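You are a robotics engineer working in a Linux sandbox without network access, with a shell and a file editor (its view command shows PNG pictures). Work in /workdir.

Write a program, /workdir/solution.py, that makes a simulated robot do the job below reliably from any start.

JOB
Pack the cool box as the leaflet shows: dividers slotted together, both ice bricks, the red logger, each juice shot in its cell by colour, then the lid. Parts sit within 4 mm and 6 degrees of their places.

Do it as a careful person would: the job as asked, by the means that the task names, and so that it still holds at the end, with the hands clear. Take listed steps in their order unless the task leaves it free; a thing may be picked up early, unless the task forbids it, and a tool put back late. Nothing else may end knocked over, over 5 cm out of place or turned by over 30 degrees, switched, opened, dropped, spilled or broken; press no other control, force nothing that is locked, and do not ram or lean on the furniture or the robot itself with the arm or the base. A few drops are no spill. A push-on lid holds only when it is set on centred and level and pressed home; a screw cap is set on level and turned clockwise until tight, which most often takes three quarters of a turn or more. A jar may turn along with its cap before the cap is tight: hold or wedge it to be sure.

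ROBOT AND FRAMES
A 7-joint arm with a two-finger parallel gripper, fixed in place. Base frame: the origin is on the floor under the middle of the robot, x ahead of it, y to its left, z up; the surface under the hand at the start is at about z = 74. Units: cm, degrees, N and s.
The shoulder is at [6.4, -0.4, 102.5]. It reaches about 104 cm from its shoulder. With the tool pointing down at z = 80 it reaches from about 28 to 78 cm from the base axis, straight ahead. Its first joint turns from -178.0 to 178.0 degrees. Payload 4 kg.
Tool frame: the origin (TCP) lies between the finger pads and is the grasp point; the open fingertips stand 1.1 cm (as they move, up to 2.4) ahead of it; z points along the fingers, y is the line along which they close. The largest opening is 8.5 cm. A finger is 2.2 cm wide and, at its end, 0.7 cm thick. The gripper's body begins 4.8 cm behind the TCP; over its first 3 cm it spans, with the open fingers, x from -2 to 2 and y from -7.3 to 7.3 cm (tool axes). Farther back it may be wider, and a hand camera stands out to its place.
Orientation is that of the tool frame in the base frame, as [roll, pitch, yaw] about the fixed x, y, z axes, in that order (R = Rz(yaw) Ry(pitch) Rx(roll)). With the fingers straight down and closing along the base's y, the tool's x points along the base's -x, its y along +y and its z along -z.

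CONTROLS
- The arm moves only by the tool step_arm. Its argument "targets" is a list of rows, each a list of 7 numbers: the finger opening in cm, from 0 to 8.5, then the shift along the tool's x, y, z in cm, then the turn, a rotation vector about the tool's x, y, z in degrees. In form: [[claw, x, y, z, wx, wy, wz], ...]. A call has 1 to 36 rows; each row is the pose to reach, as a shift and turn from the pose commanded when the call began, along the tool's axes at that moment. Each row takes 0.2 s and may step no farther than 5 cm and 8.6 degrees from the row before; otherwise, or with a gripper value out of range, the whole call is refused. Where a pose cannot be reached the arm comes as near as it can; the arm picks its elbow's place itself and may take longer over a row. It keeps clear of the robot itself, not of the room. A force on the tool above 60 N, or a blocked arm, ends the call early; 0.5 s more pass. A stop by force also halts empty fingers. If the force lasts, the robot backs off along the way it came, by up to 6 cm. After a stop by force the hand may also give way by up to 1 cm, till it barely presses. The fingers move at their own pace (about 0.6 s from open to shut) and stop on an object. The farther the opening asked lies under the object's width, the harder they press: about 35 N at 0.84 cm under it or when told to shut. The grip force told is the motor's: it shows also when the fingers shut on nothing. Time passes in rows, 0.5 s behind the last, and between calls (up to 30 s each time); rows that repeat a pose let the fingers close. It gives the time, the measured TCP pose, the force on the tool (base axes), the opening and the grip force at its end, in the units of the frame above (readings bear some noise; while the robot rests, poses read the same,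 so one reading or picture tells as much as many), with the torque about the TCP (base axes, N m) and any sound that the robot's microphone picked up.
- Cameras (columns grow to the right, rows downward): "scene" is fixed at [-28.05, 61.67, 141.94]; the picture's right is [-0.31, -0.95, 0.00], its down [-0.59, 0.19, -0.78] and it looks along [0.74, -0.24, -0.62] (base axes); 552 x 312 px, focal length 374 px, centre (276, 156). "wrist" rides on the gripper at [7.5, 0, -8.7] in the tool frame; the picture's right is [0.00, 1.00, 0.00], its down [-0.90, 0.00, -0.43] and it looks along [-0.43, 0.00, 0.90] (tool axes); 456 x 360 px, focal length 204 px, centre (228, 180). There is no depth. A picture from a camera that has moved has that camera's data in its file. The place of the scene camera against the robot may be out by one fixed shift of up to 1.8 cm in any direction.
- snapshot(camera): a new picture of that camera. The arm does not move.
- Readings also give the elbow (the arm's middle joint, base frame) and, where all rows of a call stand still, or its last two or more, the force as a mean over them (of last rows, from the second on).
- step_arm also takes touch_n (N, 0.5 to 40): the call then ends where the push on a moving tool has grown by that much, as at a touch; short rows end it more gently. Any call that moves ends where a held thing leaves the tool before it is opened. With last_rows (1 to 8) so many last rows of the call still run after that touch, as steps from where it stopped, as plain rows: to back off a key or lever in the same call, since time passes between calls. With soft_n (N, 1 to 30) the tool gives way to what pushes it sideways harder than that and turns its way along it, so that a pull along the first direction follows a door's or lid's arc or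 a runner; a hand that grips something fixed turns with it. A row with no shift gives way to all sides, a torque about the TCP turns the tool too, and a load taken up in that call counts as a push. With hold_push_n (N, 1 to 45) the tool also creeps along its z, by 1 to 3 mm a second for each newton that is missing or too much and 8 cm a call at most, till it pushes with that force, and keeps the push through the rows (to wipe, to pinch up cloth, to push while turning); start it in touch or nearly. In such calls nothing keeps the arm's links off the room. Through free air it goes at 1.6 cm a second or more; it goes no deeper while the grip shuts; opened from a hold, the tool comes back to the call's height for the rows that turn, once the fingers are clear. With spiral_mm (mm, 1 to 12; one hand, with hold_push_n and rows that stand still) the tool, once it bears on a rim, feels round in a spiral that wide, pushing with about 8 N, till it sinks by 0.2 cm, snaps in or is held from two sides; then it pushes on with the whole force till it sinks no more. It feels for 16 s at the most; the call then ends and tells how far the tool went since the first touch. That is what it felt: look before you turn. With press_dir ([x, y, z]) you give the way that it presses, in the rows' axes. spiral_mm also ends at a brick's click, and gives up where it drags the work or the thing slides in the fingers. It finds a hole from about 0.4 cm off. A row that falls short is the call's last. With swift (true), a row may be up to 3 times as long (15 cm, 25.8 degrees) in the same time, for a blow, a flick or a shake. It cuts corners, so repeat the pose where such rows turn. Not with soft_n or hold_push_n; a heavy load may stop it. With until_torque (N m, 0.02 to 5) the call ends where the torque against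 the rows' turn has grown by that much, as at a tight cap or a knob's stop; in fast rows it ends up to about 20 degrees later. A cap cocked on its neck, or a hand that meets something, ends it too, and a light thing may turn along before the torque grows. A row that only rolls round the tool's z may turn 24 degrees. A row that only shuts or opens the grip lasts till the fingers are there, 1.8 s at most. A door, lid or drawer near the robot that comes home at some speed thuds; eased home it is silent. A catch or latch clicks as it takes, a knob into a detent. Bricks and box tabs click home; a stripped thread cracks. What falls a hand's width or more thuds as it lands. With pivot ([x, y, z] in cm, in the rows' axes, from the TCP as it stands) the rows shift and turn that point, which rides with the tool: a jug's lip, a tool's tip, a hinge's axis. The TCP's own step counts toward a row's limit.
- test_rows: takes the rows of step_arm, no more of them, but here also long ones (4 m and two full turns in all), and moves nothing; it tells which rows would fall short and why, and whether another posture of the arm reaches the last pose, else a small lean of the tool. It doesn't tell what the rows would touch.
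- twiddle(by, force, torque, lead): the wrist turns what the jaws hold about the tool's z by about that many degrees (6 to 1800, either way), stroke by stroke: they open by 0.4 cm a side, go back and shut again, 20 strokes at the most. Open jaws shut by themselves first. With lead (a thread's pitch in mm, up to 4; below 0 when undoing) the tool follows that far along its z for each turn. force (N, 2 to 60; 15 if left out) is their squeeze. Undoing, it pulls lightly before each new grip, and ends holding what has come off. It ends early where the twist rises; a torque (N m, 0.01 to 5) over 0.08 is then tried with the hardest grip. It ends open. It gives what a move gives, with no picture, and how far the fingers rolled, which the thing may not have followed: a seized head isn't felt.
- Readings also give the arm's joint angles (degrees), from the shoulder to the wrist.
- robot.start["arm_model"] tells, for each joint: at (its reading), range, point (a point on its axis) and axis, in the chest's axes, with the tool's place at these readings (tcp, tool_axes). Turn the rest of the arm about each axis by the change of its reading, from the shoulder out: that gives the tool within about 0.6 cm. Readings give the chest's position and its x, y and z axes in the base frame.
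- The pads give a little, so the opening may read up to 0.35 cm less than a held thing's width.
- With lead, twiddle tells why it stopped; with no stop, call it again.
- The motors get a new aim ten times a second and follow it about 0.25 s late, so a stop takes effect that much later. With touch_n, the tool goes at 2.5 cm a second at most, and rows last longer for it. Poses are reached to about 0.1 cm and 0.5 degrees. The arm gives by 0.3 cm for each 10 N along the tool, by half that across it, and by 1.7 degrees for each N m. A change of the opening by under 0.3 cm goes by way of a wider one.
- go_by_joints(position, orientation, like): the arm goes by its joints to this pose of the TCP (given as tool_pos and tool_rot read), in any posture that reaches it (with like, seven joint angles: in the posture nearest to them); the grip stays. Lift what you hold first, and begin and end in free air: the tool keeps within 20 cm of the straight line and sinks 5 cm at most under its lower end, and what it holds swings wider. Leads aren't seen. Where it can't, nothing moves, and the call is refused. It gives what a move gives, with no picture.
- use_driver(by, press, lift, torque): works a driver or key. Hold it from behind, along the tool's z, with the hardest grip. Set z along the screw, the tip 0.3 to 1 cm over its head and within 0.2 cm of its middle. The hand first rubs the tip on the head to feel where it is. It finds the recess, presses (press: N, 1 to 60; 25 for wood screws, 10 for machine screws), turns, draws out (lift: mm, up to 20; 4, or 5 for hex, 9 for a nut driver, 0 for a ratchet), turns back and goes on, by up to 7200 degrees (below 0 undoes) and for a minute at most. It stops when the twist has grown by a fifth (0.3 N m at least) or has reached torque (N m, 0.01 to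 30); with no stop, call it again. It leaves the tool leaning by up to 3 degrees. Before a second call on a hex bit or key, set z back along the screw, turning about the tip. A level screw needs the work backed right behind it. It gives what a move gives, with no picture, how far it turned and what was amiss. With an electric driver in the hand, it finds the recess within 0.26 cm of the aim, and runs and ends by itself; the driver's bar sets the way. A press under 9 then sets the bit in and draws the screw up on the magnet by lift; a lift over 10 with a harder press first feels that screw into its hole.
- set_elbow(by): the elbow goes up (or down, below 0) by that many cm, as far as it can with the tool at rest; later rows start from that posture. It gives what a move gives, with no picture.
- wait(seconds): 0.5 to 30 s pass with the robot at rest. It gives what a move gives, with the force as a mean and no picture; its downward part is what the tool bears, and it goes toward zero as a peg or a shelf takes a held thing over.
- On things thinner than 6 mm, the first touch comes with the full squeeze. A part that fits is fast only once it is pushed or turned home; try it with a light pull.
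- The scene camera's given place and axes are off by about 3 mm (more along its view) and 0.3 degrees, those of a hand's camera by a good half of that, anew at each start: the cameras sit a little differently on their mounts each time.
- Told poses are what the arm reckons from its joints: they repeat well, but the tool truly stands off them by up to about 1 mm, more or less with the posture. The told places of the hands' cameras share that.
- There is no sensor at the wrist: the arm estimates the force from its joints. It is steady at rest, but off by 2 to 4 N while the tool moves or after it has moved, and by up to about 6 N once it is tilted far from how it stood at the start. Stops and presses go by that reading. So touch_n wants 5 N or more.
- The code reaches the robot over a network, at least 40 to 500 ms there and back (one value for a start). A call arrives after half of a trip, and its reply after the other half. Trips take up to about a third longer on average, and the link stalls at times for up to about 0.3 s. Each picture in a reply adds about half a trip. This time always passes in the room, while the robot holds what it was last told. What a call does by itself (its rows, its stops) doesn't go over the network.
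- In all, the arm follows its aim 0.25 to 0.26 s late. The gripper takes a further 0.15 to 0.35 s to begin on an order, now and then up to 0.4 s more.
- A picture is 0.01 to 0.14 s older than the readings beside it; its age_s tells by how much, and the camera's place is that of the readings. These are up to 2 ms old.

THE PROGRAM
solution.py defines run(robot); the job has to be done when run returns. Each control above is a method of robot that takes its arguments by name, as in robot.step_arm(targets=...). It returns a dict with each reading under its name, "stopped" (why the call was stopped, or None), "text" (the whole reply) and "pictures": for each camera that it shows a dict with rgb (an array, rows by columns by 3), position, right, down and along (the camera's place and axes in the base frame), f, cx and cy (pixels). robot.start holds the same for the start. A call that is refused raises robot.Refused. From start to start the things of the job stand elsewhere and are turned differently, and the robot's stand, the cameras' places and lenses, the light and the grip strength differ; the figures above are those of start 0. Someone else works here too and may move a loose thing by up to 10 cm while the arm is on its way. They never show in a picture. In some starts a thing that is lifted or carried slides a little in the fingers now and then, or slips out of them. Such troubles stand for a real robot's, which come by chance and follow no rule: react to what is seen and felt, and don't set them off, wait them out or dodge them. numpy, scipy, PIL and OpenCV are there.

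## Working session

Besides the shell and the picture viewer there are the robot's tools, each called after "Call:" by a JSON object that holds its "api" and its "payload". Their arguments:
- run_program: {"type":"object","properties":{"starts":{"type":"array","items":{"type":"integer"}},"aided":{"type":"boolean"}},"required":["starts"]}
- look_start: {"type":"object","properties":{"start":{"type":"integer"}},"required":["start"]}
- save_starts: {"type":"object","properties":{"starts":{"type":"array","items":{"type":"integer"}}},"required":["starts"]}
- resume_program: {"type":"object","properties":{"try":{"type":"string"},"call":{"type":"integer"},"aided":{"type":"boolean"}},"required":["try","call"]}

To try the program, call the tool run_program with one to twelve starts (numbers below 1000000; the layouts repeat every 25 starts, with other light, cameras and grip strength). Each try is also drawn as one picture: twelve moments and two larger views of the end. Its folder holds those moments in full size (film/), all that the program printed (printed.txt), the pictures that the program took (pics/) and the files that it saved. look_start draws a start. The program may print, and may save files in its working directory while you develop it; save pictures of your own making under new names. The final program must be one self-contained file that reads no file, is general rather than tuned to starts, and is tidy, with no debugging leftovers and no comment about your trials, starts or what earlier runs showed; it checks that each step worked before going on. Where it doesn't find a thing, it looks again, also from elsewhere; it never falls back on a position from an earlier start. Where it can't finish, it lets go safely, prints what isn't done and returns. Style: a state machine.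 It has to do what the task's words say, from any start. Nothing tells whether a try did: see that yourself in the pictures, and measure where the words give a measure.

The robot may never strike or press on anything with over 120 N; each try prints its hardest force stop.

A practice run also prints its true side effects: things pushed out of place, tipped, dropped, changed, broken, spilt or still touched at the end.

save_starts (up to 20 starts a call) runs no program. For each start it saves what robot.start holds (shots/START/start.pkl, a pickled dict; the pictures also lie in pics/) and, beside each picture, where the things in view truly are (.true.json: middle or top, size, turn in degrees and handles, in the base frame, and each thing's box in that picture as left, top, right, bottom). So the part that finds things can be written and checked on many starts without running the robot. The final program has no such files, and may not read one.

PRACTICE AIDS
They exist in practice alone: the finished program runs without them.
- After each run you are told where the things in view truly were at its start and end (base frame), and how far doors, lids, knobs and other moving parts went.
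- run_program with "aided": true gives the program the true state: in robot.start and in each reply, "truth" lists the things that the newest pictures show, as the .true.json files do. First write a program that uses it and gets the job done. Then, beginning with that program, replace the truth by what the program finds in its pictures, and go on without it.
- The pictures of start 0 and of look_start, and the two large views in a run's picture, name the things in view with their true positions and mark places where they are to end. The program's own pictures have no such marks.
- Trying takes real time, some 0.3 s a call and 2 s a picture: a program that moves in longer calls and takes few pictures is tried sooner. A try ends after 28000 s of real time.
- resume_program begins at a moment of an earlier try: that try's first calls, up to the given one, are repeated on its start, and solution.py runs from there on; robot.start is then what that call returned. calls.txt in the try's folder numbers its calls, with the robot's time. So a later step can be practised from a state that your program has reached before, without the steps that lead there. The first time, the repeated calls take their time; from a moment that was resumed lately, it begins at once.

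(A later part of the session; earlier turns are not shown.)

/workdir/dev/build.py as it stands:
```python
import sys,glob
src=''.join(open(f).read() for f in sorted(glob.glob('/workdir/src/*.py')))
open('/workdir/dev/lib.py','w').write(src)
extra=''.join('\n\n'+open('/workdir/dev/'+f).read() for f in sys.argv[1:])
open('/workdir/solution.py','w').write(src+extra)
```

```bash
cd /workdir && ls && wc -l src/*.py && cat dev/smoke.sh && cat dev/log.py
```

```text
dev
pics
runs
shots
solution.py
src
start0
view
   81 src/a_geom.py
  164 src/b_arm.py
  238 src/c_parts.py
  143 src/d_view.py
  148 src/e_fit.py
  166 src/f_plan.py
  534 src/g_job.py
 1474 total
#!/bin/bash
# build with the given extra files and smoke-test
cd /workdir; python3 dev/build.py "$@" && python3 -c "import solution; print(len(solution.packing_list()),'steps')" && (python3 -m pyflakes solution.py 2>/dev/null; true)
# ---- dev logging
import pickle,time,traceback,os
np.set_printoptions(precision=2,suppress=True,linewidth=200)
_NAMES={'cool box':BOX,'lid':LID,'long':LONG_CARD,'short':SHORT_CARD,'brick':BRICK,'logger':LOGGER,'orange':SHOTS[ORANGE],'green':SHOTS[GREEN],'purple':SHOTS[PURPLE]}
def _kind(n):
    for k,v in _NAMES.items():
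        if k in n: return v
def _pack(t): return t and (t.kind.name,t.pose,t.score,t.kind is not _kind(t.kind.name))
def _unpack(t): return t and Thing(_kind(t[0]).lying if t[3:] and t[3] else _kind(t[0]),t[1],t[2])
RESUME=None; STOP=16
def tilt_of(pose): return math.degrees(math.acos(min(1.0, abs(pose[2, 2]))))
def inject(p,state,k,S): return state
def run(robot):
    log=open('log.txt','w'); recs=[]; cps=[]; S=dict(n=0,truth=[],state='',known=[])
    def P(*x): print(*x,file=log,flush=True)
    def both(*x): P(*x); print(*x)
    old=RESUME and pickle.load(open(f'/workdir/runs/{RESUME[0]}/data.pkl','rb'))
    class Spy:
        start={**old['start'],**robot.start} if old else robot.start; Refused=robot.Refused
        def __getattr__(self,name):
            def call(**k):
                S['n']+=1; r=getattr(robot,name)(**k)
                if name=='snapshot':
                    S['truth']=r.get('truth',[]); a=p.arm
                    recs.append(dict(call=S['n'],name=S['state'],step=idx(),pic={k:v for k,v in r['pictures']['wrist'].items() if k!='rgb'},pose=a.pose,aim=a.aim,width=a.width,truth=S['truth'],grasp=p.grasp,box=p.box and p.box.pose,thing=p.thing and p.thing.pose,error=p.lens.error,white=p.lens.white,rim=p.lens.rim.top))
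                else:
                    S['t']=r['t']; S['last']={k:v for k,v in r.items() if k not in('pictures','truth')}
                    if r['stopped'] or r.get('sound') or np.linalg.norm(r['force'])>12:
                        P('    call',S['n'],(r['stopped'] or '')[:60],np.array(r['force']),r['grip_width'],r.get('sound') or '')
                    S['fmax']=max(S.get('fmax',0),np.linalg.norm(r['force']))
                extra=set(r)-{'stopped','text','t','tool_pos','tool_rot','force','ft_torque','grip_width','finger_force','joint angles','elbow','chest position','chest axes','truth','pictures','mean force',"joints allow a turn about the tool's z of"}
                extra={k for k in extra if not k.startswith('stop')}
                if extra and name!='snapshot': P('    extra',S['n'],{k:r[k] for k in extra}); notes.append(f'X{S["n"]}:'+str(sorted(extra))[2:14])
                return r
            return call
    def vs_truth(t,frame=None):
        c=apply(t.pose,[0,0,-t.kind.height/2]); T=[u for u in S['truth'] if _kind(u['name']) is t.kind]
        if not T: return ''
        u=min(T,key=lambda u:np.linalg.norm(c-u['centre'])); R=(t.pose if frame is None else frame)[:3,:3]
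        return f"err{R.T@(c-u['centre'])} yaw{0 if t.kind.round else wrap(yaw_of(t.pose)-u['yaw'],180):.1f} tilt{tilt_of(t.pose):.1f}/{u['tilt']}"
    g=globals(); fit0,search0=g['fit'],g['search']
    def fit1(views,thing,*a,**k):
        r=fit0(views,thing,*a,**k); d=inverse(thing.pose)@r.pose
        P(f'      fit {r.kind.name[:9]} {r.score:.2f} d{d[:3,3]}{rotation_vector(d)}',vs_truth(r)); return r
    def search1(views,kind,*a,**k):
        r=search0(views,kind,*a,**k); P(f'      search {kind.name[:9]}',*[f'{t.score:.2f}{t.place[:2]}' for t in r]); return r
    g['fit'],g['search']=fit1,search1
    hl=Packer.height_left
    def hl1(self): S['left']=hl(self); return S['left']
    Packer.height_left=hl1
    notes=[]; state=State.SURVEY; t0=time.time()
    if old:
        c=[c for c in old['cps'] if c['call']==RESUME[1]][-1]; Spy.start={**Spy.start,**c['last']}
    p=Packer(Spy()); ALL=S['all']=list(p.steps)
    def idx(): return ALL.index(p.steps[0]) if p.steps else 16
    if old:
        state=State[c['state']]; p.steps=[ALL[i] for i in c['steps']] if 'steps' in c else p.steps[c['step']:]; p.width=c.get('width',p.step.width); p.box,p.thing=_unpack(c['box']),_unpack(c['thing']); p.things=[p.thing if t is c['thing'] or np.array_equal(t[1],c['thing'][1]) else _unpack(t) for t in c['things']]
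        p.planned,p.grasp,p.tries,p.catches,p.lens.error,p.lens.white,p.arm.aim,p.arm.opening=c['rest']; S['n']=c['call']; p.lens.rim=Slab(*INNER,top=c.get('rim',-.15),sign=-1)
    try:
        while state is not State.END:
            st=p.steps[0] if p.steps else None; k=idx(); n0=S['n']
            if k>STOP: break
            cps.append(dict(call=n0,state=state.name,step=k,steps=[ALL.index(s) for s in p.steps],width=p.width,rim=p.lens.rim.top,box=_pack(p.box),thing=_pack(p.thing),things=[_pack(t) for t in p.things],last=S.get('last',{}),rest=(p.planned,p.grasp,p.tries,p.catches,p.lens.error,p.lens.white,p.arm.aim,p.arm.opening)))
            state=inject(p,state,k,S); st=p.steps[0] if p.steps else None; k=idx(); S['state']=state.name.lower()
            P(f"{state.name} {k} {st.kind.name if st else ''} call {n0} t {S.get('t')}")
            exp=p.thing and p.thing.place
            new=p.enter(state)
            if state is State.LOCATE and new is State.AIM and np.linalg.norm(p.thing.place-exp)>1.5: notes.append(f'{k}:moved{np.linalg.norm(p.thing.place-exp):.0f}')
            if state is State.INSPECT:
                S['true']=None; P('    inspect ->',new.name,p.thing.middle,round(p.thing.score,2),'angle',round(math.degrees(math.acos(min(1,p.thing.pose[2,2])))),vs_truth(p.thing))
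            if state is State.TAKE_UP: P('    take',round(p.width,2),p.arm.width,p.arm.squeeze,p.arm.force,'tool tilt',round(tilt_of(p.arm.pose)))
            if state in(State.SET_UP,State.SIDLE): P('    joints',p.arm.joints,'tool tilt',round(tilt_of(p.arm.pose)))
            if state in(State.AIM,State.RESEAT):
                T=[u for u in S['truth'] if _kind(u['name']) is st.kind and np.linalg.norm((u['centre']-p.thing.place)[:2])<1.5]; S['true']=T and T[0]
            if state is State.PICK and S.get('true'): S['rel']=apply(inverse(p.arm.pose),S['true']['centre']); S['up']=p.arm.pose[2,:3].copy()
            elif state is State.PICK: S['rel']=None
            if state is State.ALIGN and S.get('rel') is not None:
                c=apply(p.arm.pose,S['rel']); T=[u for u in S['truth'] if _kind(u['name']) is st.kind and np.linalg.norm(u['centre']-c)<3]
                if T:
                    d=(p.arm.pose@turn(y=-tilt_of(p.grasp))@DOWN)[:3,:3].T@(T[0]['centre']-c); dt=T[0]['tilt']-math.degrees(math.acos(min(1,(p.arm.pose[:3,:3]@S['up'])[2]))); P('    slide',d,round(dt,1))
                    if np.linalg.norm(d)>.3 or abs(dt)>2.5: notes.append(f'{k}:slid{np.linalg.norm(d):.1f}/{dt:.0f}')
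                    S['rel']=apply(inverse(p.arm.pose),T[0]['centre'])
            B=[u for u in S['truth'] if 'cool box' in u['name']]
            if B and p.box: B=upright(*B[0]['centre'][:2],85.4,yaw_of(p.box.pose)+wrap(B[0]['yaw']-yaw_of(p.box.pose),180))
            else: B=None
            if state is State.CHECK and len(p.steps)==1 and k<15 and B is not None:
                worst=[]
                for j,q in enumerate(packing_list()[:15]):
                    Q=B@q.place; c=apply(Q,[0,0,-q.kind.height/2]); T=[u for u in S['truth'] if _kind(u['name']) is q.kind and np.linalg.norm(u['centre']-c)<2]
                    if T:
                        d=B[:3,:3].T@(T[0]['centre']-c); a=0 if q.kind.round else wrap(T[0]['yaw']-yaw_of(Q),180); P('    final',j,d,round(a),T[0]['tilt']); worst.append((round(float(np.linalg.norm(d)),2),max(abs(round(a)),T[0]['tilt']),j))
                if worst: notes.append(f'final n{len(worst)} pos{max(worst)} ang{max(worst,key=lambda w:w[1])}')
            if state is State.PICK and new is State.CARRY: P('    width',p.arm.width,'tilt',round(tilt_of(p.grasp)),'roll',round(p.arm.roll(p.arm.pose)),'lean',round(tilt_of(p.held),1))
            if state is State.ALIGN: P('    held',vs_truth(Thing(st.kind,p.held),p.box.pose),'w',p.arm.width)
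            if state is State.INSERT:
                P(f'    left {S["left"]:.2f}',p.arm.force,'lean',round(tilt_of(p.held),1))
                if new is not State.RELEASE: notes.append(f'{k}:catch{S["left"]:.1f}')
            if state is State.CHECK:
                m=inverse(p.box.pose@st.place)@p.thing.pose; P('    seen',k,m[:3,3],round(yaw_of(m),1))
                if B is not None: P('    placed',vs_truth(Thing(st.kind,B@st.place),B))
            if S.get('lost') and S['truth'] and state in(State.LOCATE,State.CHECK):
                T=min([u for u in S['truth'] if _kind(u['name']) is st.kind] or [None],key=lambda u:u and np.linalg.norm(u['centre']-S['lost'][0])); notes.append(T and f"(now {np.linalg.norm((T['centre']-S['lost'][0])[:2]):.1f} off, tilt {T['tilt']})"); S['lost']=None
            if state is State.CARRY and not p.holds(): S['lost']=[p.thing.place]
            nxt={State.SURVEY:State.CHOOSE,State.LOCATE:State.AIM,State.AIM:State.PICK,State.PICK:State.CARRY,State.CARRY:State.ALIGN,State.ALIGN:State.INSERT,State.RELEASE:State.CHECK,State.CHECK:State.CHOOSE}
            if nxt.get(state,new) is not new or new in(State.SURVEY,State.PUT_BACK,State.INSPECT) or state is State.INSPECT: notes.append(f'{k}:{state.name}>{new.name}@{S["n"]}')
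            state=new
    except Exception:
        both(traceback.format_exc()[-700:])
    finally:
        both('notes',*[n for n in notes if 'slid0' not in n][:45],'| t',S.get('t'),'calls',S['n'],'fmax',round(S.get('fmax',0)))
        pickle.dump(dict(start={k:v for k,v in Spy.start.items() if k!='pictures'},recs=recs,cps=cps),open('data.pkl','wb'))
```

```bash
cd /workdir && cat src/a_geom.py src/b_arm.py src/c_parts.py
```

```text
"""Packs the cool box as the leaflet shows. Units are cm, degrees and N; poses are 4 x 4 matrices."""
import enum
import functools
import itertools
import math
from dataclasses import dataclass

import cv2
import numpy as np
from scipy.spatial.transform import Rotation

# ------------------------------------------------------------------ geometry

UP = np.array([0.0, 0.0, 1.0])


def shift(x=0.0, y=0.0, z=0.0):
    pose = np.eye(4)
    pose[:3, 3] = x, y, z
    return pose


def turn(x=0.0, y=0.0, z=0.0):
    """The pose that turns by a rotation vector."""
    pose = np.eye(4)
    pose[:3, :3] = cv2.Rodrigues(np.radians([x, y, z], dtype=float))[0]
    return pose


def upright(x, y, z, yaw=0.0):
    return shift(x, y, z) @ turn(z=yaw)


def inverse(pose):
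    return np.linalg.inv(pose)


def apply(pose, points):
    return np.asarray(points, float) @ pose[:3, :3].T + pose[:3, 3]


def turn_about(point, vector):
    return shift(*point) @ turn(*vector) @ shift(*-np.asarray(point))


def rotation_vector(pose):
    return Rotation.from_matrix(pose[:3, :3]).as_rotvec(degrees=True)


def wrap(angle, period=360.0):
    return (angle + period / 2) % period - period / 2


def heading(vector):
    return math.degrees(math.atan2(vector[1], vector[0]))


def yaw_of(pose):
    return heading(pose[:2, 0])


def gap(a, b):
    """The distance and the angle between two poses."""
    return np.linalg.norm(a[:3, 3] - b[:3, 3]), np.linalg.norm(rotation_vector(inverse(a) @ b))


def blend(a, b, part):
    step = inverse(a) @ b
    return a @ shift(*step[:3, 3] * part) @ turn(*rotation_vector(step) * part)


def unit(vectors):
    return vectors / (np.linalg.norm(vectors, axis=-1, keepdims=True) + 1e-12)


DOWN = turn(x=180.0)


def tool_down(position, yaw, tilt=0.0):
    """A tool pose with the fingers down, the camera toward yaw, and the fingers tilted toward the camera's side."""
    return upright(*position, yaw) @ DOWN @ turn(y=tilt)


# ------------------------------------------------------------------ the arm

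UPPER_ARM, FOREARM, WRIST_LENGTH = 42.08, 31.43, 30.95
REACH = 72.6
OPEN = 8.5


def tip_ahead(opening):
    """How far the fingertips stand ahead of the TCP."""
    return math.sqrt(5.715 ** 2 - (opening / 2 - 0.49) ** 2) - 3.25


def pads(opening):
    """The point between the pads about which a held thing turns, in the tool frame."""
    return np.array([0.0, 0.0, tip_ahead(opening) - 0.7])


def swing_and_yaw(pose):
    """Splits a tool's orientation into a level rotation vector after a turn about the vertical."""
    axis = np.cross(-UP, pose[:3, 2])
    swing = unit(axis) * math.degrees(math.atan2(np.linalg.norm(axis), -pose[2, 2]))
    return swing, yaw_of(turn(*-swing) @ pose)


class Arm:
    """Moves the tool along paths of absolute poses and keeps the latest readings."""

    def __init__(self, robot):
        self.robot = robot
        model = robot.start["arm_model"]
        chest = np.array(robot.start["chest position"])
        self.shoulder = chest + [*model["point"][0][:2], model["point"][1][2]]
        self.read(robot.start)
        self.aim = self.pose.copy()
        self.opening = min(OPEN, self.width)

    def read(self, reply):
        self.pose = shift(*reply["tool_pos"])
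        self.pose[:3, :3] = Rotation.from_euler("xyz", reply["tool_rot"], degrees=True).as_matrix()
        self.width, self.squeeze = reply["grip_width"], reply["finger_force"]
        self.force = np.array(reply["force"])
        self.joints = np.array(reply["joint angles"])
        self.stopped = reply["stopped"]

    def wrist(self, pose):
        """The wrist's centre, seen from the shoulder."""
        return pose[:3, 3] - WRIST_LENGTH * pose[:3, 2] - self.shoulder

    def stretch(self, pose):
        return np.linalg.norm(self.wrist(pose))

    def roll(self, pose):
        """About where the last joint stands in this pose."""
        return wrap(swing_and_yaw(pose)[1] - heading(self.wrist(pose)))

    def posture(self, pose):
        """The joint angles that give this pose with the elbow up."""
        wrist = self.wrist(pose)
        elbow = math.acos(np.clip((wrist @ wrist - UPPER_ARM ** 2 - FOREARM ** 2) / (2 * UPPER_ARM * FOREARM), -1, 1))
        shoulder = (math.atan2(np.linalg.norm(wrist[:2]), wrist[2])
                    - math.atan2(FOREARM * math.sin(elbow), UPPER_ARM + FOREARM * math.cos(elbow)))
        forearm = turn(z=heading(wrist)) @ turn(y=math.degrees(shoulder + elbow))
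        hand = (inverse(forearm) @ pose @ turn(z=180.0))[:3, :3]
        return np.array([heading(wrist), math.degrees(shoulder), 0.0, math.degrees(elbow), -heading(hand[:, 2]),
                         math.degrees(math.acos(np.clip(hand[2, 2], -1, 1))), -heading([-hand[2, 0], hand[2, 1]])])

    def lean(self, pose, pivot=None, reach=REACH):
        """The pose, leant about the pivot as little as brings it within reach."""
        pivot = pose[:3, 3] if pivot is None else pivot
        for _ in range(8):
            wrist = self.wrist(pose)
            excess = np.linalg.norm(wrist) - reach
            if excess < 0.005:
                break
            axis = np.cross(unit(wrist), wrist + self.shoulder - pivot)
            axis[2] = 0.0
            pose = turn_about(pivot, unit(axis) * min(10.0, math.degrees(excess / np.linalg.norm(axis)))) @ pose
        return pose

    def line(self, start, end, step=4.0, angle=7.5):
        """Poses from start to end that ease in and out, keep away from the robot, and keep the last joint from its stop."""
        (swing0, yaw0), (swing1, yaw1) = swing_and_yaw(start), swing_and_yaw(end)
        sweep = wrap(heading(self.wrist(end)) - heading(self.wrist(start))) + self.roll(end) - self.roll(start)
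        if abs(wrap(yaw1 - yaw0)) < 30.0:
            sweep = wrap(yaw1 - yaw0)
        spin = math.hypot(sweep, np.linalg.norm(swing1 - swing0))
        count = max(1, math.ceil(max(gap(start, end)[0] / step, spin / angle)))
        speeds = np.r_[0.5, np.ones(count - 1), 0.5]
        berth = min(42.0, *(np.linalg.norm((pose[:3, 3] - self.shoulder)[:2]) - 1.0 for pose in (start, end)))
        poses = []
        for part in np.cumsum(speeds) / speeds.sum():
            position = start[:3, 3] + part * (end[:3, 3] - start[:3, 3])
            outward = (position - self.shoulder) * [1.0, 1.0, 0.0]
            position += unit(outward) * max(0.0, berth - np.linalg.norm(outward))
            swing = swing0 + part * (swing1 - swing0)
            poses.append(shift(*position) @ turn(*swing) @ turn(z=yaw0 + part * sweep) @ DOWN)
        return poses

    def follow(self, poses, opening=None, **options):
        """Sends the poses as rows. Returns whether the arm went all the way."""
        self.opening = float(np.clip(self.opening if opening is None else opening, 0.0, OPEN))
        queue = []
        for a, b in zip([self.aim, *poses], poses):
            distance, angle = gap(a, b)
            count = math.ceil(max(distance / 4.8, angle / 8.3, 1.0))
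            queue += [blend(a, b, k / count) for k in range(1, count + 1)]
        while queue:
            path = [self.aim]
            while queue and len(path) <= 36 and gap(self.aim, queue[0])[1] < 150.0:
                path.append(queue.pop(0))
            steps = [inverse(self.aim) @ pose for pose in path[1:]]
            rows = [[self.opening, *step[:3, 3].tolist(), *rotation_vector(step).tolist()] for step in steps]
            self.read(self.robot.step_arm(targets=rows, **options))
            if self.stopped:
                self.aim = self.nearest(path) if "row's line" in self.stopped else self.pose.copy()
                return False
            distance, angle = gap(path[-1], self.pose)
            if max(distance, angle / 3.0) > 1.0 + 0.15 * np.linalg.norm(self.force):
                self.aim = self.pose.copy()
                return False
            # The rows count from the commanded pose, which is never told: long free moves keep its reckoning true.
            self.aim = blend(path[-1], self.pose, 0.25 if not options and gap(path[0], path[-1])[0] > 5.0 else 0.0)
        return True

    def nearest(self, path):
        """The pose on the path that is nearest to the tool."""
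        poses = [blend(a, b, part) for a, b in zip(path, path[1:]) for part in np.linspace(0, 1, 6)]
        return min(poses, key=lambda pose: np.dot(gap(pose, self.pose), [1.0, 0.1]))

    def way(self, start, end, step=4.0):
        return [self.lean(pose) for pose in self.line(start, end, step)]

    def move(self, pose, opening=None, step=4.0, **options):
        return self.follow(self.way(self.aim, pose, step), opening, **options)

    def cramped(self):
        return self.joints[1] < -10.0 or abs(self.joints[2]) > 55.0 or abs(self.joints[4]) > 80.0 or self.joints[5] < 5.0

    def unwind(self, pose):
        """Goes to a pose in free air by the joints, ending with the elbow up."""
        angles = Rotation.from_matrix(pose[:3, :3]).as_euler("xyz", degrees=True)
        try:
            self.read(self.robot.go_by_joints(position=pose[:3, 3].tolist(), orientation=angles.tolist(),
                                              like=self.posture(pose).tolist()))
        except self.robot.Refused:
            return False
        arrived = not self.stopped and gap(pose, self.pose)[0] < 0.5
        self.aim = pose.copy() if arrived else self.pose.copy()
        return arrived

    def grip(self, opening):
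        return self.follow([self.aim], opening)

    def press(self, force):
        """From a touch, pushes straight down with about this force for a moment. Returns the pose under that load."""
        start = self.aim
        for depth in np.arange(0.4, 3.0, 0.4):
            if not self.follow([shift(z=-depth) @ start] * 3) or self.force[2] > force:
                break
        loaded = self.pose
        self.follow([start])
        return loaded


# ------------------------------------------------------------------ the hand's shape

CAMERA_AT = np.array([7.5, 0.0, -8.65])
CAMERA_TILT = 25.5

# Edges of one open finger and of the palm as the camera sees them (tool frame), the dark side on the right.
HAND_EDGES = np.array([
    [0.748, -4.200, 1.055, -0.392, -4.197, 1.053], [-0.861, -4.168, 0.643, -0.861, -4.158, -2.342],
    [1.097, -4.862, 0.883, 1.086, -4.250, 0.877], [0.980, -5.376, -2.134, 0.863, -5.434, 0.010],
    [2.255, -2.796, -5.006, 2.489, -1.844, -6.140], [1.800, -6.718, -4.582, 1.472, -6.987, -3.756],
    [1.718, -5.751, -4.026, 1.642, -5.261, -3.765], [2.318, -1.082, -5.502, 2.278, -0.514, -5.496],
    [2.285, -1.809, -6.043, 2.222, -1.409, -5.699], [2.428, -3.027, -6.333, 2.246, -3.690, -5.600],
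    [2.194, -0.335, -5.518, 2.196, -0.017, -5.599]]).reshape(-1, 2, 3)


def prism(half_width, corners):
    """The corners of a solid that has this (y, z) section."""
    return np.array([(x, y, z) for x in (-half_width, half_width) for y, z in corners])


def hand_solids(opening):
    """The hand as convex solids in the tool frame."""
    y, z = opening / 2, tip_ahead(opening)
    swing = math.acos((y + 0.74) / 5.715) - 0.62
    knuckle = 3.06 + 3.18 * math.cos(swing - 0.13), -8.35 + 3.18 * math.sin(swing - 0.13)
    finger = [prism(1.1, [(y, z), (y + 0.75, z), (y + 0.95, z - 2.0), (y + 0.95, z - 3.75), (y, z - 3.75)]),
              prism(1.35, [(y + 0.1, z - 3.75), (y + 0.9, z - 2.6), (y + 1.5, z - 3.7), (y + 2.9, z - 4.6),
                           (y + 3.1, z - 5.2), (y + 2.6, z - 5.7), (y + 0.2, z - 4.9)]),
              prism(1.95, [(y + 0.2, z - 4.1), (y + 0.8, z - 3.8), (y + 1.4, z - 4.4), (2.2, -7.8), (0.7, -7.4)]),
              prism(1.35, [(y + 3.1, z - 5.0), (y + 2.0, z - 5.2), (knuckle[0] + 0.55, knuckle[1]),
                           (knuckle[0], knuckle[1] - 0.6), (3.0, -8.9), (3.0, -7.6)])]
    palm = prism(3.1, [(1.3, -6.1), (-1.3, -6.1), (3.9, -7.4), (-3.9, -7.4), (4.2, -14.0), (-4.2, -14.0)])
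    return finger + [solid * [1, -1, 1] for solid in finger] + [palm]


@functools.lru_cache(maxsize=None)
def hand_points(opening):
    """Points all over the edges of the hand and its camera."""
    camera = prism(1.6, [(-4.6, 0.6), (4.6, 0.6), (-4.6, -2.6), (4.6, -2.6)]) + CAMERA_AT
    points = np.concatenate([np.linspace(a, b, 2 + int(np.linalg.norm(a - b) / 0.7))
                             for solid in [*hand_solids(opening), camera] for a, b in itertools.combinations(solid, 2)])
    outer = np.lexsort([-np.linalg.norm(points[:, :2], axis=1)])
    return points[outer][np.unique(np.round(points[outer] / 0.7), axis=0, return_index=True)[1]]


# ------------------------------------------------------------------ the things

TABLE = 74.0
FLOOR, RIM = 1.6, 11.4               # heights of the box over the table
RIBS = 2.2                           # and of the rack in which the dividers stand
INNER = 10.085, 6.985                # half the length and width of the box's inside
WALLS = np.array([10.9, 7.8, 0.0])   # how far the middles of its walls are from its own
MIDDLE, PITCH = 1.3, 4.35            # where the middle of the dividers is along the box, and how far apart they are


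@dataclass(frozen=True)
class Colour:
    """A colour by its ranges of hue and saturation, and the mix of r, g and b in which it stands out."""
    name: str
    hue: tuple
    saturation: tuple
    mix: tuple


WHITE = Colour("white", (-360, 360), (-1.0, 0.14), (-0.5, 0.0, 1.5))
CARD = Colour("brown", (15, 45), (0.30, 0.68), (1.5, 0.2, -1.9))
BLUE = Colour("blue", (192, 230), (0.35, 2.0), (-1.0, 0.0, 1.2))
RED = Colour("red", (-15, 14), (0.45, 2.0), (1.4, -1.3, 0.0))
ORANGE = Colour("orange", (20, 46), (0.62, 2.0), (1.1, 0.0, -1.0))
GREEN = Colour("green", (85, 145), (0.32, 2.0), (-1.0, 2.2, -1.0))
PURPLE = Colour("purple", (275, 330), (0.28, 2.0), (1.3, -2.4, 1.3))


@dataclass(frozen=True)
class Slab:
    """A block with rounded edges, or a cylinder. With sign -1 it stands for a hollow."""
    half_length: float
    half_width: float
    radius: float = 0.0
    top: float = 0.0
    depth: float = 0.0
    x: float = 0.0
    y: float = 0.0
    sign: float = 1.0

    def distance(self, x, y):
        """The signed distance of points from the outline."""
        dx, dy = np.abs(x - self.x) - self.half_length + self.radius, np.abs(y - self.y) - self.half_width + self.radius
        return np.hypot(np.maximum(dx, 0), np.maximum(dy, 0)) + np.minimum(np.maximum(dx, dy), 0) - self.radius

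    def corners(self):
        bevel = min(self.radius, self.depth / 2) if self.radius < self.half_length else 0.0
        arc = np.linspace(0, math.pi / 2, 4 + int(3 * self.radius) if self.radius else 1)
        points = [(self.x + sx * (self.half_length - self.radius + r * math.cos(a)),
                   self.y + sy * (self.half_width - self.radius + r * math.sin(a)), z)
                  for b in np.linspace(0, math.pi / 2, 4) for r in [self.radius - bevel * (1 - math.cos(b))]
                  for z in (self.top - bevel * (1 - math.sin(b)), self.top - self.depth + bevel * (1 - math.sin(b)))
                  for sx in (-1, 1) for sy in (-1, 1) for a in arc]
        return np.unique(np.round(points, 4), axis=0)


def cylinder(radius, top=0.0, depth=0.0):
    return Slab(radius, radius, radius, top, depth)


@dataclass(frozen=True)
class Cone:
    """An outline that widens downward from one circle to another."""
    top_radius: float
    radius: float
    depth: float
    sign: float = 1.0

    @property
    def corners(self):
        return np.concatenate([cylinder(self.top_radius).corners, cylinder(self.radius, -self.depth).corners])


@dataclass(frozen=True, eq=False)
class Kind:
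    """A kind of thing. Its frame lies in the middle of its top, with x along its length."""
    name: str
    colour: Colour
    size: tuple
    foot: tuple        # how far over the table it stands, and by how much that varies
    faces: tuple       # its level upper faces, by which it is searched for
    contours: tuple    # the slabs whose outlines show sharply
    solids: tuple      # its bulk
    held: tuple = ()   # further outlines that show when it is in the fingers
    gaps: tuple = ()   # points without its colour, which tell its top from its bottom when it lies
    double: "Kind" = None   # a kind that can be mistaken for it

    @property
    def height(self):
        return self.size[2]

    @property
    def round(self):
        return self.size[0] == self.size[1]

    @property
    def card(self):
        return self.colour is CARD

    def corners(self):
        return np.concatenate([slab.corners for slab in self.solids])

    def lying(self):
        """The kind as which it is searched for when it has fallen over."""
        length, width, height = self.size
        face = Slab(length / 2, height / 2, 0.2)
        return Kind(self.name, self.colour, (length, height, 0.2 * width), (1.5, 1.2), (face,), (face,), (face,))

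    @property
    def laid(self):
        """Its pose in the frame that it has when it lies: in its middle, with y toward its top and z up."""
        return shift(y=self.height / 2) @ turn(x=-90.0)


def divider(name, length, tabs, slots, double=None):
    tops = tuple(Slab(half, 0.15, x=x) for x, half in tabs)
    beyond = tuple(Slab(1.0, 0.15, x=side * (length / 2 + 1.3), sign=-1) for side in (-1, 1))
    sheet = Slab(length / 2, 0.15, depth=6.2)
    return Kind(name, CARD, (length, 0.3, 6.2), (0.8, 0.03), tops + beyond, tops, (sheet,), (sheet,), slots, double)


def lattice(xs, y, zs):
    return tuple((x, y, z) for x in xs for z in zs)


def juice_shot(colour):
    return Kind(f"{colour.name} juice shot", colour, (3.8, 3.8, 8.5), (0.2, 0.1), (cylinder(1.35),), (Cone(1.33, 1.89, 3.4),),
                (cylinder(1.36, 0.0, 2.0), cylinder(1.9, -2.0, 6.5)), gaps=lattice((-1.7, 1.7), 0.0, (-0.4, -1.0)))


OPENING = Slab(*INNER, sign=-1)
BRICK_BODY, BRICK_CAP = Slab(8.39, 1.0, 0.58, -1.5, 7.3), cylinder(0.85, 0.0, 1.5)
LOGGER_BODY = Slab(1.67, 0.78, 0.34, depth=8.2)

BOX = Kind("cool box", WHITE, (23.4, 17.2, RIM), (0.0, 0.0), (Slab(11.45, 8.4, 0.3), OPENING), (OPENING,),
           (*(Slab(0.8, 8.6, depth=RIM, x=x) for x in (-10.9, 10.9)), *(Slab(11.7, 0.8, depth=RIM, y=y) for y in (-7.8, 7.8)),
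            Slab(0.3, 7.0, top=7.5 - RIM, depth=7.5, x=-7.8)))
LID = Kind("lid", WHITE, (23.4, 17.2, 4.3), (0.0, 0.05), (Slab(11.55, 8.45, 0.3, -2.0),), (Slab(11.67, 8.56, 0.45, -2.0, 0.6),),
           (Slab(11.7, 8.6, 0.3, -2.0, 1.5), Slab(4.5, 1.2, depth=2.0)))
SHORT_CARD = divider("short divider", 8.5, ((0.0, 4.25),), lattice((0.0,), 0.0, (-4.0, -5.0, -5.8)))
LONG_CARD = divider("long divider", 17.4, ((-6.815, 1.885), (-2.175, 1.6), (2.175, 1.6), (6.815, 1.885)),
                    lattice((-PITCH, 0.0, PITCH), 0.0, (-0.4, -1.2, -2.2)), SHORT_CARD)
BRICK = Kind("ice brick", BLUE, (16.8, 2.0, 8.8), (0.4, 0.15), (Slab(8.25, 0.95, 0.5, -1.8),), (BRICK_BODY,), (BRICK_BODY, BRICK_CAP))
LOGGER = Kind("logger", RED, (3.4, 1.6, 8.2), (0.3, 0.4), (Slab(1.65, 0.75, 0.25),), (LOGGER_BODY,), (LOGGER_BODY,),
              gaps=lattice((-0.8, 0.8), -0.8, (-1.2, -2.2)))
SHOTS = {colour: juice_shot(colour) for colour in (ORANGE, GREEN, PURPLE)}


@dataclass(eq=False)
class Thing:
    kind: Kind
    pose: np.ndarray
    score: float = 0.0

    @property
    def place(self):
        return self.pose[:3, 3]

    @property
    def middle(self):
        return apply(self.pose, [0.0, 0.0, -self.kind.height / 2])

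    @property
    def lies(self):
        return self.pose[2, 2] < 0.7

    @property
    def propped(self):
        """Whether it lies with one edge on the table and the other well up."""
        return abs(self.pose[2, 2]) > 0.31 and self.middle[2] < TABLE + RIBS

    def distance(self, points):
        """The signed distance of points from the thing."""
        x, y, z = np.moveaxis(apply(inverse(self.pose), points), -1, 0)
        distances = []
        for slab in self.kind.solids:
            level, above = slab.distance(x, y), z - slab.top
            distances.append(np.hypot(np.maximum(level, 0), np.maximum(above, 0)) + np.minimum(np.maximum(level, above), 0))
        return np.min(distances, axis=0)

    def overlaps(self, other):
        """Whether the two would stand in each other."""
        def intrudes(a, b):
            length, width, _ = a.kind.size
            x, y, _ = apply(inverse(b.pose) @ a.pose, np.linspace([-1, 0, 0], [1, 0, 0], 15) * (length - width) / 2).T
            footprint = Slab(b.kind.size[0] / 2, b.kind.size[1] / 2, b.kind.size[0] / 2 * b.kind.round)
            return footprint.distance(x, y).min() < max(0.6, width / 2 - 1.3)
        return intrudes(self, other) or intrudes(other, self)
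```

```bash
cd /workdir && cat src/d_view.py src/e_fit.py
```

```text
# ------------------------------------------------------------------ pictures

def blur(image, sigma):
    return cv2.GaussianBlur(image, (0, 0), sigma)


def between(values, limits, softness):
    return np.clip(0.5 + np.minimum(values - limits[0], limits[1] - values) / softness, 0.0, 1.0)


def sample(image, pixels, method=cv2.INTER_LINEAR):
    flat = pixels.reshape(len(pixels), -1, 2).astype(np.float32)
    return cv2.remap(image, flat, None, method).reshape(pixels.shape[:-1] + image.shape[2:])


class Lens:
    """What has been learnt about the wrist camera."""

    def __init__(self):
        self.error = np.eye(4)                # how it truly sits
        self.white = np.ones(3, np.float32)   # the colour in which it shows white
        self.rim = OPENING                    # where it shows the inner edge of the box's rim in this light

    def balance(self, views):
        pixels = np.concatenate([blur(view.rgb, 1.5)[::3, ::3].reshape(-1, 3) for view in views])
        pixels = pixels[pixels.max(axis=1) < 250]
        brightest = pixels[pixels.min(axis=1) >= np.percentile(pixels.min(axis=1), 97)].mean(axis=0)
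        self.white = brightest / brightest.mean()


class View:
    """A picture of the wrist camera, with the tool's pose and opening at that time."""

    def __init__(self, lens, picture, tool, opening):
        self.lens, self.tool, self.opening = lens, tool, min(opening, OPEN)
        self.rgb = picture["rgb"].astype(np.float32)
        self.told = shift(*picture["position"])
        self.told[:3, :3] = Rotation.from_matrix(np.array([picture[axis] for axis in ("right", "down", "along")]).T).as_matrix()
        self.matrix = np.array([[picture["f"], 0, picture["cx"] - 0.5], [0, picture["f"], picture["cy"] - 0.5], [0, 0, 1]])
        self.clear = np.zeros(self.rgb.shape[:2], np.float32)
        self.clear[2:-2, 2:-2] = 1.0
        for solid in hand_solids(self.opening):
            self.hide(apply(tool, solid))

    @property
    def pose(self):
        return self.told @ self.lens.error

    def project(self, points, pose=None):
        seen = apply(inverse(self.pose if pose is None else pose), points) @ self.matrix.T
        return seen[..., :2] / np.maximum(seen[..., 2:], 0.5)

    def hide(self, corners, margin=2):
        """Marks what lies behind a convex solid as unseen."""
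        hull = cv2.convexHull(np.round(self.project(corners)).astype(np.int32))
        cv2.fillConvexPoly(self.clear, hull, 0.0)
        cv2.polylines(self.clear, [hull], True, 0.0, 2 * margin)

    def sees(self, points):
        return sample(self.clear, self.project(points)) > 0.99

    def balanced(self):
        image = self.rgb / self.lens.white
        return image / max(60.0, np.percentile(image[::4, ::4].max(axis=2), 97))

    def channel(self, colour):
        """The picture in which things of this colour are brightest."""
        return self.balanced() @ np.float32(colour.mix)

    def likeness(self, colour):
        """From 0 to 1, how well each pixel has this colour."""
        hue, saturation, value = cv2.split(cv2.cvtColor(blur(self.balanced(), 0.7), cv2.COLOR_RGB2HSV))
        middle = sum(colour.hue) / 2
        bright = between(value, (0.65, 9), 0.3) if colour is WHITE else between(value, (0.12, 9), 0.1)
        return between(middle + wrap(hue - middle), colour.hue, 8) * between(saturation, colour.saturation, 0.1) * bright

    def on_plane(self, image, corner, cell, count):
        """The image laid on a level square grid that starts at the corner."""
        back = inverse(self.pose)
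        mapping = self.matrix @ np.c_[back[:3, :2] * cell, apply(back, corner)]
        flat = cv2.warpPerspective(image, mapping, (count, count), flags=cv2.INTER_LINEAR | cv2.WARP_INVERSE_MAP)
        steps = np.arange(count, dtype=np.float32)
        return flat * (mapping[2, 0] * steps + mapping[2, 1] * steps[:, None] + mapping[2, 2] > 1.0)


# ------------------------------------------------------------------ searching

def evidence(views, colour, corner, cell, count):
    """Two maps of a level plane: where the views agree on outlines of this colour, and on the colour itself."""
    slope_x, slope_y, tint, seen = np.zeros((4, count, count), np.float32)
    for view in views:
        clear = view.on_plane(cv2.erode(view.clear, np.ones((3, 3))), corner, cell, count) > 0.99
        flat = blur(view.on_plane(view.channel(colour), corner, cell, count), 0.7)
        down, across = np.gradient(flat)
        weight = clear / (np.hypot(down, across) + 0.02)
        slope_x += across * weight
        slope_y += down * weight
        tint += view.on_plane(view.likeness(colour), corner, cell, count) * clear
        seen += clear
    share = 1 / np.maximum(seen, 1.0 if len(views) == 1 else 1.5)
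    outline = -np.gradient(slope_x * share, axis=1) - np.gradient(slope_y * share, axis=0)
    return outline, tint * share


def search(views, kind, centre, span, cell, yaws=(0.0, 180.0), rise=0.0, most=1, avoid=()):
    """The best matches of a kind's upper faces within a square, best first. rise: how far over its usual height it is."""
    top = TABLE + kind.foot[0] + kind.height + rise
    size = math.hypot(*kind.size[:2]) / 2
    margin = int(max(abs(face.x) + math.hypot(face.half_length, face.half_width) for face in kind.faces) / cell) + 3
    half = int(span / cell) + margin
    corner = np.array([centre[0] - half * cell, centre[1] - half * cell, top + kind.faces[0].top])
    outline, tint = evidence(views, kind.colour, corner, cell, 2 * half + 1)
    rows, columns = np.nonzero(blur(tint, 1.0) > 0.2)
    if not len(rows):
        return []
    first = np.maximum([rows.min() - margin, columns.min() - margin], 0)
    window = slice(first[0], rows.max() + margin + 1), slice(first[1], columns.max() + margin + 1)
    step = min(6.0, math.degrees(1.5 * cell / size))
    x, y = np.meshgrid(*[np.arange(-margin, margin + 1) * cell] * 2)
    best, best_yaw = np.zeros((2, *outline[window].shape), np.float32)
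    for yaw in [0.0] if kind.round else np.arange(*yaws, step):
        c, s = math.cos(math.radians(yaw)), math.sin(math.radians(yaw))
        shape = sum(face.sign * np.clip(0.5 - face.distance(c * x + s * y, c * y - s * x) / cell, 0, 1) for face in kind.faces)
        area = np.maximum(shape, 0)
        edges = cv2.filter2D(outline[window], -1, shape / np.hypot(*np.gradient(area)).sum(), borderType=cv2.BORDER_CONSTANT)
        filled = cv2.filter2D(tint[window], -1, area / area.sum(), borderType=cv2.BORDER_CONSTANT)
        score = edges * np.minimum(1.0, filled / 0.7)
        best_yaw[score > best] = yaw
        best = np.maximum(best, score)
    rows, columns = np.nonzero((best > 0.05) & (best == cv2.dilate(best, np.ones((5, 5)))))
    doubles = search(views, kind.double, centre, span, cell, yaws, rise, most=5) if kind.double else []
    found = []
    for k in np.argsort(-best[rows, columns])[:400]:
        place = corner[:2] + cell * (first[::-1] + [columns[k], rows[k]])
        thing = Thing(kind, upright(*place, top, best_yaw[rows[k], columns[k]]), float(best[rows[k], columns[k]]))
        rivals = [*found, *avoid, *(double for double in doubles if double.score > thing.score + 0.05)]
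        if np.abs(place - centre[:2]).max() <= span and not any(map(thing.overlaps, rivals)):
            found.append(thing)
        if len(found) == most:
            break
    return found


# ------------------------------------------------------------------ fitting outlines

def small_move(numbers):
    return shift(*numbers[:3]) @ turn(*numbers[3:6])


def solve(residuals, start, spreads, noise, scale):
    """Robust least squares; each number is drawn toward zero according to its spread."""
    numbers, spreads = np.array(start, float), np.array(spreads, float)
    for _ in range(4):
        errors = residuals(numbers)
        slopes = np.array([residuals(numbers + 1e-4 * step) - errors for step in np.eye(len(numbers))]).T / 1e-4
        weights = 1 / (1 + (errors / scale) ** 2) / noise ** 2
        numbers -= np.linalg.solve(slopes.T @ (slopes * weights[:, None]) + np.diag(spreads ** -2),
                                   slopes.T @ (errors * weights) + numbers / spreads ** 2)
    return numbers


def contour_points(view, slab, pose):
    """Points along a slab's outline in its own frame, and the normals in the picture toward its brighter side."""
    pixels = view.project(apply(pose, slab.corners))
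    order = cv2.convexHull(pixels.astype(np.float32), returnPoints=False).ravel()
    points, normals = [], []
    for a, b in zip(order, np.roll(order, -1)):
        run = pixels[b] - pixels[a]
        count = int(min(np.linalg.norm(run) / 3.0 + 0.7, 120))
        parts = (np.arange(count)[:, None] + 0.5) / max(count, 1)
        points.append(slab.corners[a] + parts * (slab.corners[b] - slab.corners[a]))
        normals.append(np.tile(unit(run[::-1] * [-1, 1]) * slab.sign, (count, 1)))
    return np.concatenate(points), np.concatenate(normals)


def find_edges(image, pixels, normals, reach, least=0.04):
    """Where, along each normal, the image rises most steeply, and whether it clearly does."""
    steps = np.arange(-reach - 1.0, reach + 1.01, 0.25)
    aside = normals[:, None, None, ::-1] * [-1, 1] * np.array([-1.0, 0.0, 1.0])[:, None]
    spots = pixels[:, None, None] + normals[:, None, None] * steps[:, None, None] + aside
    profile = sample(image, spots, cv2.INTER_CUBIC).mean(axis=2)
    rise, steps = profile[:, 6:] - profile[:, :-6], steps[3:-3]
    peak = np.zeros(rise.shape, bool)
    peak[:, 1:-1] = (rise[:, 1:-1] >= rise[:, :-2]) & (rise[:, 1:-1] > rise[:, 2:]) & (rise[:, 1:-1] > least)
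    k = np.clip(np.argmax(peak * rise * (1 - 0.4 * (steps / (reach + 1)) ** 2), axis=1), 1, len(steps) - 2)
    before, at, after = (rise[np.arange(len(k)), k + d] for d in (-1, 0, 1))
    offset = steps[k] + np.clip(0.125 * (before - after) / (before - 2 * at + after - 1e-9), -0.25, 0.25)
    return pixels + normals * offset[:, None], peak.any(axis=1)


class Matches:
    """Points of a model with the edges that a picture shows near them."""

    def __init__(self, view, image, points, normals, pose, reach, masked=True):
        pixels = view.project(apply(pose, points))
        edges, good = find_edges(image, pixels, normals, reach)
        clear = view.sees(apply(pose, points)) if masked else np.ones(len(points), bool)
        good &= clear & (sample(view.clear, edges) > 0.99 if masked else True)
        self.view, self.sought = view, int(clear.sum())
        self.points, self.normals, self.edges = points[good], normals[good], edges[good]

    def errors(self, pose, camera=None):
        return ((self.view.project(apply(pose, self.points), camera) - self.edges) * self.normals).sum(axis=1)


def match_contours(view, image, contours, pose, reach):
    points, normals = map(np.concatenate, zip(*(contour_points(view, slab, pose) for slab in contours)))
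    return Matches(view, image, points, normals, pose, reach)


def fit(views, thing, spreads, frame=None, reaches=(4.0, 2.5, 1.5, 1.5), contours=None):
    """The thing, moved till its outlines lie on the edges in the pictures; its score is the share that do.

    spreads: how far it may shift along, and turn about, the axes of the frame (its own if none is given).
    """
    frame = thing.pose if frame is None else frame
    within = inverse(frame) @ thing.pose
    images = [blur(view.channel(thing.kind.colour), 0.6) for view in views]
    numbers = np.zeros(6)

    def errors(numbers):
        return np.concatenate([match.errors(frame @ small_move(numbers) @ within) for match in matches])

    for reach in reaches:
        matches = [match_contours(view, image, contours or thing.kind.contours, frame @ small_move(numbers) @ within, reach)
                   for view, image in zip(views, images)]
        count = sum(len(match.points) for match in matches)
        numbers = solve(errors, numbers, np.maximum(spreads, 1e-4), 0.25 * math.sqrt(1 + count / 20), max(0.4, reach / 3))
    share = (np.abs(errors(numbers)) < 0.8).sum() / max(12, sum(match.sought for match in matches))
    return Thing(thing.kind, frame @ small_move(numbers) @ within, share)


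def fit_box(views, box):
    return fit(views, box, [0.5, 0.5, 0, 0, 0, 2.0], reaches=(7.0, 4.0, 2.5, 1.5, 1.5), contours=[views[0].lens.rim])


def calibrate(lens, views, box=None):
    """Finds how the camera truly sits from where it shows the open fingers and, if given, the box's rim."""
    edges = np.concatenate([HAND_EDGES, (HAND_EDGES * [1, -1, 1])[:, ::-1]])
    points = np.linspace(edges[:, 0], edges[:, 1], 7, axis=1).reshape(-1, 3)
    runs = np.repeat(edges[:, 1] - edges[:, 0], 7, axis=0)
    dark = [np.minimum(blur(view.rgb.max(axis=2), 0.6), 255) / 255 for view in views]
    white = [blur(view.channel(WHITE), 0.6) for view in views]
    numbers = np.r_[lens.error[:3, 3], rotation_vector(lens.error), 0, 0, 0, 0]

    def placed(numbers):
        return box.pose @ upright(*numbers[6:])

    def errors(numbers):
        error = small_move(numbers)
        return np.concatenate([match.errors(match.view.tool, match.view.told @ error) for match in fingers]
                              + [match.errors(placed(numbers), match.view.told @ error) for match in rims])

    for reach in (3.0, 2.0, 1.5, 1.5) if box else (14.0, 8.0, 4.0, 3.0, 2.0):
        fingers, rims = [], []
        for view, image in zip(views, dark):
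            run = view.project(apply(view.tool, points + 0.01 * runs)) - view.project(apply(view.tool, points))
            match = Matches(view, image, points, unit(run[:, ::-1] * [1, -1]), view.tool, reach, masked=False)
            inside = sample(image, match.edges - 2.5 * match.normals) < 0.35 if len(match.edges) else []
            match.points, match.normals, match.edges = match.points[inside], match.normals[inside], match.edges[inside]
            fingers.append(match)
        if box:
            rims = [match_contours(view, image, BOX.contours, placed(numbers), reach) for view, image in zip(views, white)]
        numbers = solve(errors, numbers, [0.1, 0.1, 0.2, 0.2, 0.2, 0.2, 1.0, 1.0, 0.5, 3.0], 2.0, max(0.3, reach / 4))
        lens.error = small_move(numbers)
    lens.rim = Slab(*INNER, top=numbers[8], sign=-1)


def find_askew(views, kind, centre, rises, avoid):
    """A thing near a place that stands, else one that leans or lies, or None. rises: the heights at which to seek it."""
    def guesses(shape):
        return [thing.pose for rise in rises for thing in search(views, shape, centre, 11.0, 0.2, rise=rise, avoid=avoid)]

    def fitted(pose, tilt=20.0):
        return fit(views, Thing(kind, pose), [1.0, 1.0, 1.0, tilt, tilt, 0.0 if kind.round else 20.0],
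                   pose @ shift(z=-kind.height / 2), (10.0, 7.0, 5.0, 3.5, 2.5, 1.5, 1.5), kind.solids)

    def filled(thing):
        points = apply(thing.pose, [kind.gaps])
        return sum(sample(blur(view.channel(kind.colour), 0.6), view.project(points)).mean() for view in views)

    def rank(thing):
        return thing.score + 0.1 * (thing.pose[2, 2] > 0.9999) - thing.lies

    things = [fitted(pose, tilt) for pose in guesses(kind) for tilt in (0.0, 20.0)]
    for pose in guesses(kind.lying) if kind.gaps else []:
        things.append(min((fitted(pose @ turn(z=yaw) @ kind.laid) for yaw in (0.0, 180.0)), key=filled))
    return max((thing for thing in things if thing.score > (0.34 if kind.round else 0.58)
                and max(thing.pose[2, 2], -thing.pose[2, 1]) > 0.7), key=rank, default=None)
```

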